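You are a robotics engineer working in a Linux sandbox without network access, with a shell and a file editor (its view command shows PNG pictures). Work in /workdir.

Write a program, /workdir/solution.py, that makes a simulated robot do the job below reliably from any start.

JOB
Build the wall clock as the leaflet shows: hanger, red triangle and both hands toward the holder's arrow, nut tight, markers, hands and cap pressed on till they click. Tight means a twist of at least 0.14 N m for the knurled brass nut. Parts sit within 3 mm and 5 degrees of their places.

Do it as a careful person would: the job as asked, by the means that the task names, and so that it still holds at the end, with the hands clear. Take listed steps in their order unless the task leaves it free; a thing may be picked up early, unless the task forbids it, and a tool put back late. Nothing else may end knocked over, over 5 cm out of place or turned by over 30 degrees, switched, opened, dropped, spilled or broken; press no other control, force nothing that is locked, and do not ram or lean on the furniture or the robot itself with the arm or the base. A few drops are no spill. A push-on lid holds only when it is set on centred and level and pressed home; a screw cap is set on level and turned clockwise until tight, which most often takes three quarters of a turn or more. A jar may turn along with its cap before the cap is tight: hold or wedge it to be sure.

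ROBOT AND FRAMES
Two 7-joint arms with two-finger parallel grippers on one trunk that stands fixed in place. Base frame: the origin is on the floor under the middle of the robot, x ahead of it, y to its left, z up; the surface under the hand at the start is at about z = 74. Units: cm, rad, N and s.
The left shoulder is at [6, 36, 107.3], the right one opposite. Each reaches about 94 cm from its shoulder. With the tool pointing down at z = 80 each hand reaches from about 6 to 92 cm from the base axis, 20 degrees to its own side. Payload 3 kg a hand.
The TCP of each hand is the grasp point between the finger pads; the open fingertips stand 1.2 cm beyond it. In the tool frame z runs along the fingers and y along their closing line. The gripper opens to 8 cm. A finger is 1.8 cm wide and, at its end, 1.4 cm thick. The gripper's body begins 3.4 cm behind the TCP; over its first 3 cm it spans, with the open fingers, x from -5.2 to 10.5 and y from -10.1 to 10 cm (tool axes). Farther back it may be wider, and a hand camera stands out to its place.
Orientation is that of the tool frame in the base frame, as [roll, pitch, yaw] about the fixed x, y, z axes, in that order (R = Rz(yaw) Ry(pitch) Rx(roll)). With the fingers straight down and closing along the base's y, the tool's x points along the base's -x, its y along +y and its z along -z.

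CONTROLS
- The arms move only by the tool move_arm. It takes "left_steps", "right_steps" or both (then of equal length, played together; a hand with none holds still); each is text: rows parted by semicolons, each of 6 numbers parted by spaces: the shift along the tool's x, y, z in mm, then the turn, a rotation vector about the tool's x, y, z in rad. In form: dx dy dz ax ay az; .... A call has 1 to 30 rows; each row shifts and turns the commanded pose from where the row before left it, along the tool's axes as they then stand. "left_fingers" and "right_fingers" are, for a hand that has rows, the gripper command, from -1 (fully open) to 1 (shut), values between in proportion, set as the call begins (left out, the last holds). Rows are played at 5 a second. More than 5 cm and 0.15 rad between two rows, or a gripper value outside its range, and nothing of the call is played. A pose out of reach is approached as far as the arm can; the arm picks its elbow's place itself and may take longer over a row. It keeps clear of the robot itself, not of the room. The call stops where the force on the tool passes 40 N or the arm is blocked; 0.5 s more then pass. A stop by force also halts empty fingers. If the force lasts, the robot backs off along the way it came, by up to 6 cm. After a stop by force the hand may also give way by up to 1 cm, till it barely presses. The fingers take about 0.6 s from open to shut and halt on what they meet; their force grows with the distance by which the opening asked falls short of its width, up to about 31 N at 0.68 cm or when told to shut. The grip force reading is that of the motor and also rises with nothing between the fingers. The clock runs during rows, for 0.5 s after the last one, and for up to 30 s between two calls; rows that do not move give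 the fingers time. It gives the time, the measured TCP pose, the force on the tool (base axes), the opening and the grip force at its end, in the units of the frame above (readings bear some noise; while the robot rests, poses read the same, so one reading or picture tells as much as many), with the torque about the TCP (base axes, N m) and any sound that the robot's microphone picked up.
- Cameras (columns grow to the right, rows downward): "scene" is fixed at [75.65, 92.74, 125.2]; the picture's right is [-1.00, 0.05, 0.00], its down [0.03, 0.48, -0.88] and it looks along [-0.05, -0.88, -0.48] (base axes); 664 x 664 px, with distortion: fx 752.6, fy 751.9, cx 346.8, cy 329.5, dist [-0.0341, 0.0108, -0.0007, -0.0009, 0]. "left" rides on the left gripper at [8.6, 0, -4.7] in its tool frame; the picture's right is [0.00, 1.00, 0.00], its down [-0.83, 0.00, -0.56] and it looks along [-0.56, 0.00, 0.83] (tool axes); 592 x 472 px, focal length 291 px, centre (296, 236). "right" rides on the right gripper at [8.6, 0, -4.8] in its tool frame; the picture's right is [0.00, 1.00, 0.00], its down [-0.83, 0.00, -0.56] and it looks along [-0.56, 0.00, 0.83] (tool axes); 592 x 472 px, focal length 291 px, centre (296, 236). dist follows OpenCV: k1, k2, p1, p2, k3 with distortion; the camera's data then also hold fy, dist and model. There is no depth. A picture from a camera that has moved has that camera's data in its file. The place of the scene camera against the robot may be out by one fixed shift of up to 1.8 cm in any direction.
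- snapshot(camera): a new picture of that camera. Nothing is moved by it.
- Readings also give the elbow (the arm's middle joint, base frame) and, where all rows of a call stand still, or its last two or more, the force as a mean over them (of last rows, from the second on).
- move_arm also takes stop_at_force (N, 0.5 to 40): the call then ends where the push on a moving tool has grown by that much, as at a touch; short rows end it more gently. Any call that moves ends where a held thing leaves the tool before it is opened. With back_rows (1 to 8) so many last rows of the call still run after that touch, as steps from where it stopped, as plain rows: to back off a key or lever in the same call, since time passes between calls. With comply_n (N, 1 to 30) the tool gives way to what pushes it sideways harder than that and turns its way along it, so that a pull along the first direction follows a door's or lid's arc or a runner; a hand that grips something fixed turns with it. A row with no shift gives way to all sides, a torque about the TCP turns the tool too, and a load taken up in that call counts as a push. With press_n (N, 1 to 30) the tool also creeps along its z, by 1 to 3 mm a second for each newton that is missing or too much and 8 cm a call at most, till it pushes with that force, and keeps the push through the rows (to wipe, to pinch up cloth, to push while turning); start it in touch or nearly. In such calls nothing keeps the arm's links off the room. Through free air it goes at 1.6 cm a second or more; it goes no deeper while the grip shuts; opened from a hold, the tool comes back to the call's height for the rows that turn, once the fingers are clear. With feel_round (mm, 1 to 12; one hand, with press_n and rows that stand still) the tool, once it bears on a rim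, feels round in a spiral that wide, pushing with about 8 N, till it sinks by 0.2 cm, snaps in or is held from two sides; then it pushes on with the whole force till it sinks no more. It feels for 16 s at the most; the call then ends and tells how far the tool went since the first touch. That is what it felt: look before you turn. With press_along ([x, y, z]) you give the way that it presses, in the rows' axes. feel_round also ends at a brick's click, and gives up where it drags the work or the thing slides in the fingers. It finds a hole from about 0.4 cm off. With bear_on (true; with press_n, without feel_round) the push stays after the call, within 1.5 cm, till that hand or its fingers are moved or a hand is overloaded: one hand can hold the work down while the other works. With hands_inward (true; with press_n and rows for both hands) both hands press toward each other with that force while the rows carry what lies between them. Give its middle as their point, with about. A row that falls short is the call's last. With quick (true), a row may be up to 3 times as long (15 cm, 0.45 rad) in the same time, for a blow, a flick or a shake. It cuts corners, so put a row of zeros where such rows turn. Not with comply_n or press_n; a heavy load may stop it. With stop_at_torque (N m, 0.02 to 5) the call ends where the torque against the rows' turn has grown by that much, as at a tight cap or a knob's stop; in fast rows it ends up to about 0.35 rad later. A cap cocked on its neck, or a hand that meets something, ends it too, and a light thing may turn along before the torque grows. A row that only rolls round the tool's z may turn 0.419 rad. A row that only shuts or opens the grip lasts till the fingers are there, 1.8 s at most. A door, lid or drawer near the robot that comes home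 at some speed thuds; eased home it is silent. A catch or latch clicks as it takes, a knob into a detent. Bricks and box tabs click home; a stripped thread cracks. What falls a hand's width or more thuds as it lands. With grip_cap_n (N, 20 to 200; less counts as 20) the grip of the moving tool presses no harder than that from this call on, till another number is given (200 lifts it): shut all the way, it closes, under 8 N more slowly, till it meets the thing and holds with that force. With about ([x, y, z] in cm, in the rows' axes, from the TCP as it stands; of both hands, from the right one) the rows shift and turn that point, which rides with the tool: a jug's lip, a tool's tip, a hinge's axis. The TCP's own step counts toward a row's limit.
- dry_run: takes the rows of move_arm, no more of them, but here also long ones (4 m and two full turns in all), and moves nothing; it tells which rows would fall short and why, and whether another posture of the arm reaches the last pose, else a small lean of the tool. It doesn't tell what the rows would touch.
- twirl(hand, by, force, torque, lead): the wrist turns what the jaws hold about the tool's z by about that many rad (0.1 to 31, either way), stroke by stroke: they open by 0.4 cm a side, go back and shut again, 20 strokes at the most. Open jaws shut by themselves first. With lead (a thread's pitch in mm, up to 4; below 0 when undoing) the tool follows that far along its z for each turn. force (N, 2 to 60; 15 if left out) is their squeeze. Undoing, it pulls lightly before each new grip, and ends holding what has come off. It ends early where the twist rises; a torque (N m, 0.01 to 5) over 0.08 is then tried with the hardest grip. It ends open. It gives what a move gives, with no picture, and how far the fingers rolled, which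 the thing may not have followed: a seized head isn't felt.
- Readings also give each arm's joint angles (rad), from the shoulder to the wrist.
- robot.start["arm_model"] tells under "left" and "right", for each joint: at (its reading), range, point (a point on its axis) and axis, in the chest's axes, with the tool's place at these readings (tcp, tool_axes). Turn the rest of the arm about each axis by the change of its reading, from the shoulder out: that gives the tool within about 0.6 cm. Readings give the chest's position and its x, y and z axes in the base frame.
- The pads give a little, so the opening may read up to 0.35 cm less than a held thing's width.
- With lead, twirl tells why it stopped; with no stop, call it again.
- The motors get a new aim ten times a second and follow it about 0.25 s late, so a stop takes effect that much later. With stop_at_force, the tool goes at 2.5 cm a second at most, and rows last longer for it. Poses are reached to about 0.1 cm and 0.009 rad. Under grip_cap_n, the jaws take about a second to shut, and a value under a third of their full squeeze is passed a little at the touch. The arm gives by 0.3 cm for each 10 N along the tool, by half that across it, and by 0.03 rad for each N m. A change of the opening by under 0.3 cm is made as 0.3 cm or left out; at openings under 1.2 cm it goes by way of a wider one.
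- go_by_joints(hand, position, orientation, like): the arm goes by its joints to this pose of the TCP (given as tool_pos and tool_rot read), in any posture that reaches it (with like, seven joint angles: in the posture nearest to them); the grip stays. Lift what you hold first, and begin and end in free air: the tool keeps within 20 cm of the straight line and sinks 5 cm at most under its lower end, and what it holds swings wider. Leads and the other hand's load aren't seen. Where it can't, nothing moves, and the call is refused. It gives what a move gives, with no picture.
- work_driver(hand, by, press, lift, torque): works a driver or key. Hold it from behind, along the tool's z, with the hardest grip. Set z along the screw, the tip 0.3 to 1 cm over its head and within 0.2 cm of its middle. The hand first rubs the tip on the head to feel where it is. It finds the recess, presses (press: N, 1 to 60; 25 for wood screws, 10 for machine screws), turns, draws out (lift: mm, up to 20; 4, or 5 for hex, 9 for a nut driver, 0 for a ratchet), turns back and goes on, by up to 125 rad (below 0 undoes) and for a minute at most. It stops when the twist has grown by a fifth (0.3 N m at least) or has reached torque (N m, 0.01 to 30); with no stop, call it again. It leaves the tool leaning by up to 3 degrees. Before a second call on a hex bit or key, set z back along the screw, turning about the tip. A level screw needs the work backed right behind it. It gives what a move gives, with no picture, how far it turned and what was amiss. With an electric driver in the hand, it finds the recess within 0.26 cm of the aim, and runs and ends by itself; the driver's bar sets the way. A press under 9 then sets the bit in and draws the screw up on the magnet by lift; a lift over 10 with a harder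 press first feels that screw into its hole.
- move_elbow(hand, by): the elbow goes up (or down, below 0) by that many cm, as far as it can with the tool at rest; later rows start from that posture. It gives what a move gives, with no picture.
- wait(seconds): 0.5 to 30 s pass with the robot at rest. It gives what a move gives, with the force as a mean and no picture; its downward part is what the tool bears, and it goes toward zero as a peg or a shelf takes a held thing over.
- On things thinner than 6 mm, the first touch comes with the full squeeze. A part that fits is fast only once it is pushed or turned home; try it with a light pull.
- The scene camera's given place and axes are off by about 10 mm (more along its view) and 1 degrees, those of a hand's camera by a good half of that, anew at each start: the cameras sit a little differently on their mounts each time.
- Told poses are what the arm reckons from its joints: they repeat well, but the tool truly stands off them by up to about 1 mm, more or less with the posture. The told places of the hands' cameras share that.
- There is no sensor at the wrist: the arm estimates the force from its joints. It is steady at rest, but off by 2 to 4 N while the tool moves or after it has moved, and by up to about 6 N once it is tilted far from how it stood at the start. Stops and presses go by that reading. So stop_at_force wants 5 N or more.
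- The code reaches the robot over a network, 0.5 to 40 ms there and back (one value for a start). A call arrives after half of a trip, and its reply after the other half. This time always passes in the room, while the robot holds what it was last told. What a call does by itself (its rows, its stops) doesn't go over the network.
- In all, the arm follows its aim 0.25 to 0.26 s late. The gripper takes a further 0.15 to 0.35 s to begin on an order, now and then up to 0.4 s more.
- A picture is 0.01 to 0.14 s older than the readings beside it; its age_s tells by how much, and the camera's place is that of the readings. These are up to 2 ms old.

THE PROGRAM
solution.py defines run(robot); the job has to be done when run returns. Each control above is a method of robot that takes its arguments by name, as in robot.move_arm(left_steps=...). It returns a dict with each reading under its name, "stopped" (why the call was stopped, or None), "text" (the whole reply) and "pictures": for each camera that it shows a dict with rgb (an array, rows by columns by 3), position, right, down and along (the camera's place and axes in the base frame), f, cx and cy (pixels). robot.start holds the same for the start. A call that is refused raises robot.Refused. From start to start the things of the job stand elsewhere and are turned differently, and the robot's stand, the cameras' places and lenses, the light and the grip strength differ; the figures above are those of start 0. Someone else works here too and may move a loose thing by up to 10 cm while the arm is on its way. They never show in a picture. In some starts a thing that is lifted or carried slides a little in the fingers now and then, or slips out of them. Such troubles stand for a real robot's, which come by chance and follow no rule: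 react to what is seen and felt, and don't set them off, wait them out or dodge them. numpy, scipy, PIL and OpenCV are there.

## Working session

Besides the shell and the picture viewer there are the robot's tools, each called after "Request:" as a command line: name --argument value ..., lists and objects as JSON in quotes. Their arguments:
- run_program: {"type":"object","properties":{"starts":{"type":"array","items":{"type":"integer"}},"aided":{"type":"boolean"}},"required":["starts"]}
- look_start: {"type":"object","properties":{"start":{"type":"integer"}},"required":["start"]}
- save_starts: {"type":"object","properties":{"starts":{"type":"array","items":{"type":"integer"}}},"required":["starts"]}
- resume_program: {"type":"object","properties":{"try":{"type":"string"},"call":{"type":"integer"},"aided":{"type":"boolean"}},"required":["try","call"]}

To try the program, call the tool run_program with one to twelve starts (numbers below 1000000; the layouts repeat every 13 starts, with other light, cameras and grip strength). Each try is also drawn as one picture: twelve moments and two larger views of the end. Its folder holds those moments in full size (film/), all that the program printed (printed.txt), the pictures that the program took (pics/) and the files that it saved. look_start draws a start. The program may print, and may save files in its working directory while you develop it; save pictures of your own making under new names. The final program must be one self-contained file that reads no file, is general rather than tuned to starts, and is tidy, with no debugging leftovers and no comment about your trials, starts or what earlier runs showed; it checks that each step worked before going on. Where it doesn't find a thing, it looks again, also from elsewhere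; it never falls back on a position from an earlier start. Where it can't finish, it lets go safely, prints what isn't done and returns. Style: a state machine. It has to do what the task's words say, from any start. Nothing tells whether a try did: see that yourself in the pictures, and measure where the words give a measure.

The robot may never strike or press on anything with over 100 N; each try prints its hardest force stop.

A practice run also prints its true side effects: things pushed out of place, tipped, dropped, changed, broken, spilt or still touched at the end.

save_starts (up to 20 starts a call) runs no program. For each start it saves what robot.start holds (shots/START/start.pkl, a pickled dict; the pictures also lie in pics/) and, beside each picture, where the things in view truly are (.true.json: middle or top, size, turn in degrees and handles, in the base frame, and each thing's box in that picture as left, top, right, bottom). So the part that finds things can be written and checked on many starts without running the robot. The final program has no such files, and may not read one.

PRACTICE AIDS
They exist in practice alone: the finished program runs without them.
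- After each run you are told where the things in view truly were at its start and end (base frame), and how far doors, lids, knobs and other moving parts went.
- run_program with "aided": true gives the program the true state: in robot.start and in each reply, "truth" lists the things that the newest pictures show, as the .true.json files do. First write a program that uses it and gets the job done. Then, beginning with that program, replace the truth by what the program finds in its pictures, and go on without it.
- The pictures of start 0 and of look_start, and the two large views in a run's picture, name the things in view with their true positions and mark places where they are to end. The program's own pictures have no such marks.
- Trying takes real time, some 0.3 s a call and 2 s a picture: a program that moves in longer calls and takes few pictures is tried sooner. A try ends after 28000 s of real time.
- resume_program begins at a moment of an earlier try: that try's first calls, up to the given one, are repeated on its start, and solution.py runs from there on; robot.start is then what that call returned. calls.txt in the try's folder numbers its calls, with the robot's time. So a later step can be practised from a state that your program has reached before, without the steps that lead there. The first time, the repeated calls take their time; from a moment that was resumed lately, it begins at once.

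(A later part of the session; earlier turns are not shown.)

```bash
cd /workdir && cat src/p4*.py src/p5*.py
```

```text
# ------------------------------------------------------------------------------------- vision

CAMERA = np.array([8.6, 0.0, -4.72])                      # nominal mount, in the tool frame
CAMERA_AXES = rotation(0, -0.5974, 0) @ rotation(0, 0, np.pi / 2)
PAD_EDGES = [((0.709, 0.75, 1.094), (0.709, 0.25, 1.094)),            # y counts from the pad's face
             ((0.915, 0.94, -0.35), (0.915, 0.94, 0.65)),
             ((-0.65, 0.801, -0.613), (0.6, 0.801, -0.613)),
             ((-0.863, 0.25, -0.559), (-0.863, 0.65, -0.559))]

# Hue (degrees), saturation and brightness, once the table has been made neutral and 1 bright.
COLOURS = {
    "wood": ((18, 52), (0.24, 1.0), (0.45, 9)),
    "red": ((-22, 14), (0.3, 1.0), (0.3, 9)),
    "orange": ((12, 31), (0.62, 1.0), (0.3, 9)),
    "brass": ((31, 56), (0.56, 1.0), (0.25, 9)),
    "steel": ((-999, 999), (0.0, 0.2), (0.4, 1.5)),
    "white": ((-999, 999), (0.0, 0.2), (0.75, 9)),
    "black": ((-999, 999), (0.0, 0.45), (0.0, 0.5)),
    "blue": ((175, 270), (0.25, 1.0), (0.1, 9)),
}


def likeness(rgb, colour):
    """How much each pixel is of a colour, from 0 to 1."""
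    hue, saturation, value = np.moveaxis(cv2.cvtColor(rgb, cv2.COLOR_RGB2HSV), -1, 0)
    channels = ((hue + 60) % 360 - 60, saturation, value)
    share = 1.0
    for x, (low, high), soft in zip(channels, COLOURS[colour], (5, 0.08, 0.15)):
        share = share * np.clip(1 + np.minimum(x - low, high - x) / soft, 0, 1)
    return share.astype(np.float32)


def table_colour(rgb):
    """The colour of the table, which fills most of an overview."""
    pixels = rgb[:280:3, ::3].reshape(-1, 3).astype(np.float32) + 1
    colour = np.median(pixels, 0)
    for _ in range(3):
        stray = np.ptp(pixels / colour, axis=1) + 0.3 * np.abs((pixels / colour).mean(1) - 1)
        colour = np.median(pixels[stray < np.median(stray)], 0)
    return colour.astype(np.float32)


class View:
    """A hand camera's picture, with the camera's place corrected by its mount error."""

    def __init__(self, picture, hand, opening, white, mount):
        self.rgb, self.white = np.asarray(picture["rgb"], np.float32) / white, white
        self.hand, self.opening = hand, opening
        self.focal = picture["f"]
        self.centre = np.array([picture["cx"], picture["cy"]]) - 0.5
        self.told_eye = np.array(picture["position"], float)
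        u, _, vt = np.linalg.svd(np.array([picture["right"], picture["down"], picture["along"]]).T)
        self.told_axes = u @ vt
        self.set_mount(mount)
        self.free = self._beside_fingers()

    def set_mount(self, mount):
        self.eye = self.told_eye + self.told_axes @ mount[:3]
        self.axes = self.told_axes @ rotation(*mount[3:6])

    def _beside_fingers(self):
        free = np.zeros(self.rgb.shape[:2], np.uint8)
        free[3:(432 if self.opening > 3.5 else -3), 3:-3] = 1
        pad = [(x, y, z) for x in (-1.0, 1.0) for y in (0.03, 1.5) for z in (-0.7, 1.25)]
        link = [(x, y, z) for x in (-1.2, 1.3) for y, z in ((0.2, -0.5), (1.5, -0.3), (1.5, -3.4), (4.0, -3.4))]
        for side in (1, -1):
            for body in (pad, link):
                corners = (np.array(body) + [0, self.opening / 2, 0]) * [1, side, 1]
                hull = cv2.convexHull(np.round(self.project(self.from_tool(corners))).astype(np.int32))
                cv2.fillConvexPoly(free, hull, 0)
        return free

    def from_tool(self, points):
        """Base frame places of tool frame points, as the told camera place has them."""
        return (np.asarray(points) - CAMERA) @ CAMERA_AXES @ self.told_axes.T + self.told_eye

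    def project(self, points):
        seen = (points - self.eye) @ self.axes
        return seen[..., :2] / np.maximum(seen[..., 2:], 0.1) * self.focal + self.centre

    def cast(self, pixel, z):
        """Where the ray of a pixel meets a level plane."""
        ray = self.axes @ np.r_[(pixel - self.centre) / self.focal, 1.0]
        return self.eye + ray * (z - self.eye[2]) / ray[2]

    def scale(self, place):
        """Pixels per cm at a place."""
        return self.focal / max((place[:3] - self.eye) @ self.axes[:, 2], 1.0)

    def sample(self, pixels, image=None):
        pixels = np.asarray(pixels, np.float32)
        return cv2.remap(self.rgb if image is None else image, pixels, None, cv2.INTER_LINEAR)

    def sees(self, pixels):
        return self.sample(pixels[None], self.free)[0] > 0

    def share(self, points, colour):
        """How much the points that are in view are of a colour."""
        pixels = self.project(np.asarray(points))
        pixels = pixels[self.sees(pixels)]
        return float(likeness(self.sample(pixels[None]), colour).mean()) if len(pixels) else 0.0

    def across(self, points, tangents):
        """Pixels of edge points, and the picture's directions across the edges."""
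        pixels = self.project(points)
        along = self.project(points + 0.01 * tangents) - pixels
        normals = np.c_[-along[:, 1], along[:, 0]]
        return pixels, normals / np.maximum(np.linalg.norm(normals, axis=1, keepdims=True), 1e-9)

    def edges(self, pixels, normals, reach, tint=None):
        """The strongest edge within reach of each pixel, and whether there is one."""
        steps = np.arange(-reach - 2, reach + 2.01, 0.5)
        along = np.c_[normals[:, 1], -normals[:, 0]][:, None]
        line = pixels[:, None] + steps[None, :, None] * normals[:, None]
        profile = sum(self.sample(line + k * along) for k in (-0.8, 0, 0.8)) / 3
        slope = 2 * gaussian_filter1d(profile, 1.5, axis=1, order=1)
        strength = np.linalg.norm(slope, axis=2) if tint is None else -slope @ np.array(tint)
        best = np.argmax(strength[:, 4:-4], 1) + 4
        before, peak, after = (strength[np.arange(len(best)), best + k] for k in (-1, 0, 1))
        bend = np.minimum(before - 2 * peak + after, -1e-9)
        found = (peak >= before) & (peak >= after) & (peak > 0.025)
        offset = steps[best] + 0.25 * np.clip((before - after) / bend, -1, 1)
        return pixels + offset[:, None] * normals, found


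def visible_outline(view, shape, pose):
    """A shape's edge points that the view shows: in its frame, as pixels, and their normals."""
    axes = thing_axes(pose)
    points, tangents = shape.outline((view.eye - pose[:3]) @ axes)
    pixels, normals = view.across(points @ axes.T + pose[:3], tangents @ axes.T)
    seen = view.sees(pixels)
    return points[seen], pixels[seen], normals[seen]


def match(view, colour, patches, near, radius, yaws=(0.0,), cell=0.1, rim=0.4):
    """Where a level patch of a colour, set off from what is round it, fits best.

    Returns the pose and a score from 0 (no contrast) to 1.
    """
    half = int((max(np.linalg.norm(p, axis=1).max() for p in patches) + rim) / cell) + 1
    span = int(radius / cell) + half
    grid = np.arange(-span, span + 1) * cell
    plane = np.dstack([*np.meshgrid(near[0] + grid, near[1] + grid), np.full((len(grid),) * 2, near[2])])
    pixels = view.project(plane)
    plan = likeness(view.sample(pixels), colour) * view.sample(pixels, view.free)
    brush = cv2.getStructuringElement(cv2.MORPH_ELLIPSE, (2 * round(rim / cell) + 1,) * 2)
    best = (level(near), -1.0)
    for yaw in yaws:
        inside = np.zeros((2 * half + 1,) * 2, np.float32)
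        for patch in patches:
            corners = np.array(patch) @ rotation(0, 0, yaw)[:2, :2].T / cell + half
            cv2.fillPoly(inside, [np.round(16 * corners).astype(np.int32)], 1.0, shift=4)
        around = cv2.dilate(inside, brush) - inside
        scores = cv2.matchTemplate(plan, inside / inside.sum() - around / around.sum(), cv2.TM_CCORR)
        _, score, _, (column, row) = cv2.minMaxLoc(scores)
        if score > best[1]:
            best = (level(plane[row + half, column + half], yaw), score)
    return best


def snap(view, shape, pose, radius):
    """Shifts a pose, by up to a radius, to where its outline lies on the most edges."""
    _, pixels, normals = visible_outline(view, shape, pose)
    if len(pixels) < 8:
        return pose
    smooth = cv2.GaussianBlur(view.rgb, (0, 0), 0.8)
    reach = max(2, int(radius * view.scale(pose)))
    shifts = np.mgrid[-reach:reach + 1, -reach:reach + 1].reshape(2, -1).T
    shifts = shifts[np.linalg.norm(shifts, axis=1) <= reach]
    spots = pixels[None] + shifts[:, None]
    slope = view.sample(spots + 0.7 * normals, smooth) - view.sample(spots - 0.7 * normals, smooth)
    score = np.sqrt(np.linalg.norm(slope, axis=2)).mean(1)
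    return moved(pose, view.cast(view.project(pose[:3]) + shifts[np.argmax(score)], pose[2]) - pose[:3])


def softened(misses, width):
    """Misses shrunk beyond a width, so that stray edges weigh little in a least squares fit."""
    return np.sign(misses) * width * np.sqrt(np.log1p((misses / width) ** 2))


def fit(views, shape, pose, spread, reach=(4, 2.5, 1.5, 1.5)):
    """Lays a shape's outline on the edges in some views.

    spread tells how far each number of the pose may be off (0 holds it).  Returns the pose
    and the share of the outline that was found.
    """
    start, spread = np.array(pose, float), np.array(spread, float)
    loose = spread > 0
    numbers, support = start.copy(), 0.0
    for pixels_off in reach:
        sightings, expected = [], 0
        for view in views:
            points, pixels, normals = visible_outline(view, shape, numbers)
            if len(points):
                grain = max(1.0, view.scale(start) / 20)      # from close by, half a millimetre counts as a pixel
                edge, found = view.edges(pixels, normals, pixels_off * grain, shape.tint)
                sightings.append((view, points[found], edge[found], normals[found] / grain))
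                expected += len(points)
        if sum(len(sighting[1]) for sighting in sightings) < 10:
            return start, 0.0

        def misses(change):
            numbers[loose] = start[loose] + change * spread[loose]
            off = np.concatenate([((view.project(on(numbers, points)) - edge) * normals).sum(1)
                                  for view, points, edge, normals in sightings])
            return np.r_[softened(off, max(0.7, pixels_off / 2.5)), change]

        result = least_squares(misses, (numbers - start)[loose] / spread[loose], xtol=1e-4, ftol=1e-4)
        support = np.count_nonzero(np.abs(misses(result.x)[:-loose.sum()]) < 0.73) / expected
    return numbers, support


# ----------------------------------------------------------------------------- finding things

HALF_TURN = np.radians(np.arange(-90, 90, 3))
ROUGH = (8, 5, 3, 2)                                      # edge reaches from a coarse match on


def find_board(view, face, near, radius, heights=(0.0,)):
    """A wooden board with its top at the height of near; its yaw is known up to half a turn."""
    pose, score = max((match(view, "wood", [face], near[:3] + height * UP, radius, HALF_TURN, 0.25, 0.75)
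                       for height in heights), key=lambda found: found[1])
    pose, support = fit([view], Shape(WARM).polygon(face, 0, count=20), pose,
                        (1, 1, 0.05 + np.ptp(heights), 0, 0, 0.1), (5, 3, 2))
    return pose if score > 0.7 and support > 0.6 else None


def find_holder(view, near, radius):
    """The holder, with its x along the arrow, in the view of a camera not yet calibrated."""
    pose = find_board(view, HOLDER_FACE, near, radius, heights=(-2, -1, 0, 1, 2))
    if pose is None:
        return None
    for candidate in (pose, pose + [0, 0, 0, 0, 0, np.pi]):
        if view.share(on(candidate, ARROW), "red") > 0.3:
            return level(candidate, wrap(candidate[5]))
    return None


def find_dial(view, near, radius):
    """The dial without markers, its face at about the height of near."""
    pose, score = match(view, "blue", [disc(DIAL_RADIUS)], near, radius, cell=0.25, rim=1.0)
    if score < 0.3:
        return None
    pose = snap(view, Shape().ring(DIAL_RADIUS, 0, count=90), pose, 2.0)
    rings = np.vstack([HOLES[k] + np.c_[disc(0.75), np.zeros(24)] for k in GOLD_HOLES])
    triangle = np.array([(4.7, 0.5, 0), (4.7, -0.5, 0), (4.7, 0, 0), (5.2, 0, 0), (5.7, 0, 0)])
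    poses = [level(pose, yaw) for yaw in np.radians(np.arange(-180, 180, 1.5))]
    pose = max(poses, key=lambda p: view.share(on(p, rings), "wood") + view.share(on(p, triangle), "red"))
    pose, support = fit([view], dial_shape(bare=True), pose, (1, 1, 1, 0.01, 0.01, 0.1), (2.5, 2, 1.5, 1.5))
    return pose if support > 0.5 and view.share(on(pose, triangle), "red") > 0.2 else None


def find_movement(view, near, radius):
    """The movement on its foot at the height of near; its yaw is known up to a quarter turn."""
    pose, score = match(view, "black", [MOVEMENT_FACE], near[:3] + 1.6 * UP, radius,
                        HALF_TURN[15:45], cell=0.15, rim=0.9)
    pose = snap(view, MOVEMENT_FREE, moved(pose, up=-1.6), 1.2)
    pose, support = fit([view], MOVEMENT_FREE, pose, (1, 1, 0.3, 0, 0, 0.3), ROUGH)
    return pose if score > 0.5 and support > 0.5 else None


def face_hanger(views, pose):
    """Turns the movement's pose by quarter turns till its x points at the hanger."""
    poses = [pose + [0, 0, 0, 0, 0, k * np.pi / 2] for k in range(4)]
    evidence = []
    for candidate in poses:
        seen = []
        for view in views:
            _, pixels, normals = visible_outline(view, HANGER, candidate)
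            steps = np.arange(-3, 3.1, 0.5)[None, :, None] * normals[:, None]
            if len(pixels):
                profile = view.sample(pixels[:, None] + steps, cv2.GaussianBlur(view.rgb, (0, 0), 1.0))
                seen.extend(np.linalg.norm(profile[:, 3:] - profile[:, :-3], axis=2).max(1))
        evidence.append(np.percentile(seen, 40) if seen else 0.0)
    runner_up, best = np.argsort(evidence)[-2:]
    return poses[best] if evidence[best] > 1.6 * evidence[runner_up] else None


def find_part(view, part, near, radius):
    """A small part that stands level at the height of near."""
    pose, score = match(view, part.colour, [disc(part.radius)], near[:3] + 0.8 * part.height * UP, radius, cell=0.06)
    pose = level(moved(pose, up=-0.8 * part.height))
    if part.blade:
        spine = np.linspace((1.2, 0, 0.15), (part.blade[1][0], 0, 0.15), 12)
        poses = [level(pose, yaw) for yaw in np.radians(np.arange(-180, 180, 1.5))]
        pose = max(poses, key=lambda p: view.share(on(p, spine), part.colour))
    pose = snap(view, part.shape, pose, 0.45)
    pose, support = fit([view], part.shape, pose, (0.3, 0.3, 0, 0, 0, 0.1 * bool(part.blade)))
    return pose if score > 0.25 and support > 0.4 else None


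def finger_edges(opening):
    """Points and tangents, in the tool frame, on the edges of the dark finger pads."""
    share = np.linspace(0, 1, 6)[:, None]
    points, tangents = [], []
    for side in (1, -1):
        for start, end in np.array(PAD_EDGES) + [0, opening / 2, 0]:
            points.append((start + share * (end - start)) * [1, side, 1])
            tangents.append(np.tile((end - start) * [side, 1, side], (len(share), 1)))
    return np.vstack(points), np.vstack(tangents)


def calibrate(views, holder, mount):
    """Finds a camera's mount error, and the holder's pose, from the holder's and the pads' edges.

    Returns both, and the share of those edges that they explain.
    """
    numbers = np.r_[mount, holder]
    for holder_reach, pad_reach in ((3, 0), (1.6, 0), (0.8, 0), (0.3, 0), (0.2, 10), (0.2, 5), (0.15, 3), (0.15, 2)):
        sightings, expected = [], 0
        for view in views:
            view.set_mount(numbers)
            points, pixels, normals = visible_outline(view, HOLDER, numbers[6:])
            reach = max(2.0, holder_reach * view.scale(numbers[6:]))
            if len(points):
                edge, found = view.edges(pixels, normals, reach, WARM)
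                sightings.append((view, True, points[found], edge[found], normals[found], reach))
                expected += len(points)
            if pad_reach:
                points, tangents = finger_edges(view.opening)
                points, ahead = view.from_tool(points), view.from_tool(points + tangents)
                pixels, normals = view.across(points, ahead - points)
                edge, found = view.edges(pixels, normals, pad_reach, DARK)
                sightings.append((view, False, points[found], edge[found], normals[found], pad_reach))
                expected += len(points)

        def misses(trial):
            parts = []
            for view, of_holder, points, edge, normals, reach in sightings:
                view.set_mount(trial)
                off = ((view.project(on(trial[6:], points) if of_holder else points) - edge) * normals).sum(1)
                parts.append(softened(off * (0.5 if of_holder else 1.0), max(0.3, reach / 7)))
            return np.concatenate(parts)

        numbers = least_squares(misses, numbers, x_scale=[1, 1, 1, 0.03, 0.03, 0.03] * 2, ftol=1e-5).x
    return numbers[:6], numbers[6:], np.count_nonzero(np.abs(misses(numbers)) < 0.45) / expected
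```

```bash
cd /workdir && cat src/p6*.py src/p7*.py
```

```text
# ----------------------------------------------------------------------------------- the arms

FULL_GRIP, SOFT_GRIP = 200, 20
FULL_STRETCH = 70.7


class Trouble(Exception):
    """A step did not go as meant; a fresh look may mend it."""


def tip_depth(lean):
    """How far the lowest point of the fingertips lies under the TCP."""
    return 0.5 * abs(np.sin(lean)) + 0.8 * np.cos(lean) + 0.4


def rows_between(start, end, count):
    """Rows for move_arm that lead a hand evenly from one pose to another."""
    rows, axes = [], hand_axes(*start[3:])
    for k in range(1, count + 1):
        after = hand_axes(*(start + (end - start) * k / count)[3:])
        shift = 10 * (end - start)[:3] @ axes / count
        rows.append(np.r_[shift, Rotation.from_matrix(axes.T @ after).as_rotvec()])
        axes = after
    return rows


class Link:
    """The robot, its latest readings, and the sounds heard since they were last cleared."""

    def __init__(self, robot):
        self.robot, self.reply, self.sounds = robot, robot.start, ""

    def play(self, rows, **options):
        """Plays rows for some arms together; returns why they were stopped, if they were."""
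        for k in range(0, max(map(len, rows.values())), 30):
            steps = {f"{arm.side}_steps": "; ".join(" ".join(f"{x:.5f}" for x in row) for row in own[k:k + 30])
                     for arm, own in rows.items()}
            self.reply = self.robot.move_arm(**steps, **options)
            self.sounds += f" {self.reply.get('heard') or ''}"
            if self.reply["stopped"]:
                return self.reply["stopped"]
        return None

    def follow(self, paths, step=4.5, swing=0.13, rest=1, **options):
        """Leads some arms together from where they are through lists of poses."""
        rows = {arm: [] for arm in paths}
        now = {arm: arm.pose for arm in paths}
        for poses in zip(*paths.values()):
            ways = np.array([pose - now[arm] for arm, pose in zip(paths, poses)])
            count = int(max(np.linalg.norm(ways[:, :3], axis=1).max() / step,
                            np.linalg.norm(ways[:, 3:], axis=1).max() / swing)) + 1
            for arm, pose in zip(paths, poses):
                rows[arm] += rows_between(now[arm], pose, count)
                now[arm] = pose
        return self.play({arm: own + [np.zeros(6)] * rest for arm, own in rows.items()}, **options)

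    def clicked(self):
        return "snap" in self.sounds or "click" in self.sounds


class Arm:
    """One arm with its camera, and the holder's pose as this arm reckons it."""

    def __init__(self, link, side):
        self.link, self.side = link, side
        self.sign = 1 if side == "left" else -1
        self.shoulder = np.array([6.0, 36.0 * self.sign, 107.3])
        self.white, self.mount, self.holder = None, np.zeros(6), None
        self.table = 74.0

    def reading(self, name):
        return np.array(self.link.reply[f"{self.side}_{name}"], float)

    @property
    def pose(self):
        place = self.reading("tool_pos")
        axes = Rotation.from_euler("xyz", self.reading("tool_rot")).as_matrix()
        wound = self.outward(place) + self.sign * (np.pi + self.reading("joint angles")[6])
        azimuth = wound + wrap(bearing(axes[:, 0]) - wound)
        return np.r_[place, azimuth, np.arcsin(axes[2, 0]), np.arctan2(-axes[2, 1], -axes[2, 2])]

    @property
    def opening(self):
        return float(self.reading("opening"))

    @property
    def load(self):
        """The upward force on the tool."""
        return self.reading("wrist_force")[2]

    def outward(self, place):
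        return bearing(place[:3] - self.shoulder)

    def wound(self, azimuth, place):
        """The same azimuth, counted within the wrist's range."""
        middle = self.outward(place) + self.sign * 2.36
        return middle + wrap(azimuth - middle)

    def stretch(self, pose):
        """How far the wrist joint lies from the shoulder."""
        along = hand_axes(*pose[3:])[:, 2]
        back = self.shoulder - (pose[:3] - 20.7 * along)
        return np.hypot(np.linalg.norm(np.cross(back, along)) - 8.8, back @ along)

    def reaches(self, pose, twist=2.8):
        wrist = pose[3] - self.outward(pose) - self.sign * 2.36
        return self.stretch(pose) <= FULL_STRETCH and abs(wrist) <= twist

    def fingers(self, opening):
        return {} if opening is None else {f"{self.side}_fingers": 1 - min(opening, 8.0) / 4}

    def go(self, *poses, opening=None, **options):
        """Moves through free air."""
        stopped = self.link.follow({self: poses}, **self.fingers(opening), **options)
        if stopped:
            raise Trouble(f"the {self.side} arm was stopped: {stopped}")
        if np.linalg.norm((self.pose - poses[-1])[:3]) > 1.5:
            raise Trouble(f"the {self.side} arm fell short")

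    def travel(self, pose, above=12.0, **options):
        """Moves up to a height above the table, across, and down."""
        now, height = self.pose, self.table + above
        way = [moved(p, up=height - p[2]) for p in (now, pose) if p[2] < height - 0.2]
        self.go(*way, pose, **options)

    def rise(self, by, **options):
        self.go(moved(self.pose, up=by), step=1.5, **options)

    def lower(self, pose, force=6, step=0.12):
        """Moves gently; returns whether something was in the way."""
        return bool(self.link.follow({self: [pose]}, step=step, stop_at_force=force))

    def nudge(self, down):
        """Shifts the commanded pose down, whatever the hand bears on."""
        now = self.pose
        return self.link.play({self: rows_between(now, moved(now, up=-down), 1) + [np.zeros(6)] * 2})

    def ease(self, idle):
        """Backs off till the hand hardly presses."""
        for _ in range(4):
            if self.load - idle > 4:
                self.nudge(-0.035 * (self.load - idle))

    def feel(self, width, force):
        """Feels round, in a spiral of that width, for the hole under what is held."""
        down = -UP @ hand_axes(*self.pose[3:])
        self.link.play({self: [np.zeros(6)] * 3}, press_n=force, feel_round=10 * width,
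                       press_along=[float(x) for x in down])

    def twist(self, angle, step, **options):
        """Rolls the hand round its fingers; clockwise from above where they point down."""
        count = int(abs(angle) / step + 0.999)
        if abs(angle) > 0.02:
            self.link.play({self: [np.r_[np.zeros(5), angle / count]] * count + [np.zeros(6)] * 2}, **options)

    def grip(self, force=FULL_GRIP):
        self.link.play({self: [np.zeros(6)] * 8}, grip_cap_n=force, **self.fingers(0))

    def open(self, opening):
        self.link.play({self: [np.zeros(6)] * 4}, **self.fingers(opening))

    def park(self):
        place = np.array([50.0, 50.0 * self.sign, self.table + 28])
        if gap(self.pose, place) > 2:
            self.travel(hand_pose(place, self.pose[3] if self.reaches(np.r_[place, self.pose[3:]])
                                  else self.outward(place)), above=20)

    def viewpoint(self, target, distance, azimuth, lean=0.6, roll=0.0, aside=0.0):
        """The pose that shows a target from a distance; with a lean of 0.6 it looks straight down."""
        sight = rotation(0, aside, 0) @ CAMERA_AXES[:, 2]
        return hand_pose(target, azimuth, lean, CAMERA + distance * sight, roll)

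    def look(self):
        picture = self.link.robot.snapshot(camera=self.side)["pictures"][self.side]
        white = table_colour(picture["rgb"]) if self.white is None else self.white
        return View(picture, self.pose, self.opening, white, self.mount)


class Hold:
    """A thing in a hand: its place and axes in the tool frame."""

    def __init__(self, arm, pose, width):
        self.arm, self.width = arm, width
        self.update(arm.pose, pose)
        self.place[1] = 0.0

    def update(self, hand, pose):
        axes = hand_axes(*hand[3:])
        self.place, self.axes = (pose[:3] - hand[:3]) @ axes, axes.T @ thing_axes(pose)

    @property
    def pose(self):
        hand = self.arm.pose
        axes = hand_axes(*hand[3:])
        return thing_pose(hand[:3] + axes @ self.place, axes @ self.axes)

    @property
    def firm(self):
        return -0.5 < self.arm.opening - self.width < 0.2

    def hand_for(self, place, yaw=None):
        """The hand's pose that sets the thing level at a place, turned to a yaw if one is given."""
        lean = np.arctan2(self.axes[0, 2], -self.axes[2, 2])
        azimuth = self.arm.outward(place) if yaw is None else yaw - bearing(hand_axes(0, lean) @ self.axes[:, 0])
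        return hand_pose(place, self.arm.wound(azimuth, place), lean, self.place)

    def look(self, view, shape):
        """Measures the thing in the fingers, where it may have slid."""
        expected = self.pose
        pose, support = fit([view], shape, expected, (0.08, 0.08, 0, 0, 0, 0.05), (3, 2, 1.5))
        if support < 0.5 or gap(pose, expected) > 0.15:
            pose, support = fit([view], shape, snap(view, shape, expected, 0.7), (0.3, 0.3, 0.3, 0.15, 0.15, 0.15), ROUGH)
        if support > 0.4:
            self.update(view.hand, pose)
        return support > 0.4


# ----------------------------------------------------------------------------------- planning

# Views of the holder for calibration: azimuth from the arm's own, distance, lean, roll, aside.
CALIBRATION_VIEWS = {
    "left": [(-0.3, 22, 0.35, 0.3, 0), (0, 24, 0.8, 0, -0.2), (0, 20, 0.4, 0, 0), (0, 28, 0.1, 0, 0),
             (0.8, 22, 0.3, 0, 0), (1.6, 22, 0.5, 0, 0), (1.6, 25, 0.1, -0.2, 0), (2.4, 24, 0, 0.2, 0),
             (3.14, 22, -0.2, 0, 0), (3.14, 28, 0, 0, 0)],
    "right": [(0.3, 22, 0.45, -0.3, 0), (0, 24, 0.8, 0, -0.2), (0, 20, 0.4, 0, 0), (0, 28, 0.4, 0, 0),
              (-0.8, 22, 0.4, 0.2, 0), (-1.6, 25, 0.1, 0.3, 0), (-2.4, 26, -0.2, 0.2, 0),
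              (-3.14, 25, -0.35, 0, 0), (-3.14, 28, -0.2, 0, 0)]}
OVERVIEWS = {"left": [(64, 34), (70, 46), (70, 22)], "right": [(66, -10), (68, -24), (62, 2)]}

HAND_BODY = np.array([(x, y, -3.4) for x in (-2.5, 2.5) for y in np.linspace(-10, 10, 11)]
                     + [(-5.2, y, -4.5) for y in (-3, 0, 3)] + [(x, y, -3.4) for x in (7, 10.5) for y in (-2.5, 2.5)])
SHAFT_GRIP = 4.45                   # the TCP above the movement's foot
PART_LEAN = 0.35
POCKET_PLAY = 0.033                 # how far the movement can turn in its pocket, either way
NUT_STROKE, FREE_THREAD = 4.3, 28.0
PECKS = [(0, 0), (0, 0), (0.06, 0), (-0.03, 0.05), (-0.03, -0.05), (-0.1, 0), (0.05, -0.09), (0.05, 0.09)]
CRADLE_OPENING = {"left": 6.0, "right": 1.3}
LEFT_CRADLE_LEAN, RIGHT_CRADLE_LEANS = 0.55, (0.7, 0.76, 0.82, 0.87)
SEATED_LINES = np.radians([62, 72])  # through both hands at the holder: in reach, clear of its posts


def movement_grasp(arm, movement, seat, dial):
    """A grasp on the brass shaft that also reaches the pocket, clear of the dial."""
    grasps = []
    for azimuth in np.radians(np.arange(0, 300, 5)):
        for lean in np.arange(0, 0.5, 0.04):
            pose = np.r_[movement[:3] + SHAFT_GRIP * UP, azimuth, lean, 0]
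            placed = np.r_[seat[:3] + SHAFT_GRIP * UP, azimuth + wrap(seat[5] - movement[5]), lean, 0]
            if arm.reaches(pose) and arm.reaches(placed):
                body = pose[:3] + HAND_BODY @ hand_axes(azimuth, lean).T
                room = np.maximum(body[:, 2] - dial[2], np.hypot(*(body - dial[:3]).T[:2]) - DIAL_RADIUS).min()
                grasps.append((lean + 0.05 * abs(azimuth - np.pi / 2) + max(0, 0.8 - room), pose))
                break
    if not grasps:
        raise Trouble("the movement is out of reach")
    return min(grasps, key=lambda grasp: grasp[0])[1]


def part_grasp(arm, part, pose, azimuth, seat):
    """The grasp of a small part with the least lean that reaches both it and its seat."""
    for lean in np.arange(PART_LEAN, 0.62, 0.03):
        rise = (part.height - part.bite + tip_depth(lean)) * UP
        grasp = np.r_[pose[:3] + rise, arm.wound(azimuth, pose), lean, 0]
        turned = azimuth - pose[5] + seat[5] if part.blade else arm.outward(seat)
        if arm.reaches(grasp) and arm.reaches(np.r_[seat[:3] + rise, arm.wound(turned, seat), lean, 0]):
            return grasp
    return None


def cradle(arm, dial, line, lean, slack=0.0):
    """The pose in which a hand's open fingers form a ramp under the dial's rim.

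    line points from the right hand to the left one, and both cameras face the dial's middle.
    """
    away = np.sqrt(DIAL_RADIUS ** 2 - (CRADLE_OPENING[arm.side] / 2) ** 2) - 0.1 + slack
    touch = dial[:3] - DIAL_THICK * UP + arm.sign * away * heading(line)
    return hand_pose(touch, line + np.pi * (arm.sign > 0), lean, (0.88, 0, -0.4))


def dial_grasp(left, right, dial, turn):
    """How far to push the dial toward the right hand first, the hands' line, and the right lean."""
    for push in np.r_[0, np.arange(0.6, 5.5, 0.2)]:
        for lean in RIGHT_CRADLE_LEANS:
            place = dial[:3] - push * heading(right.outward(dial))
            lines = [line for line in np.arange(0.4, right.outward(place) + 0.6, 0.02)
                     if all(arm.stretch(moved(cradle(arm, place, line, own), up=up)) <= FULL_STRETCH
                            for arm, own in ((left, LEFT_CRADLE_LEAN), (right, lean)) for up in (0, 3))]
            if lines:
                return push, min(lines, key=lambda line: abs(line + turn - SEATED_LINES.mean())), lean
    raise Trouble("the dial is out of reach")
```

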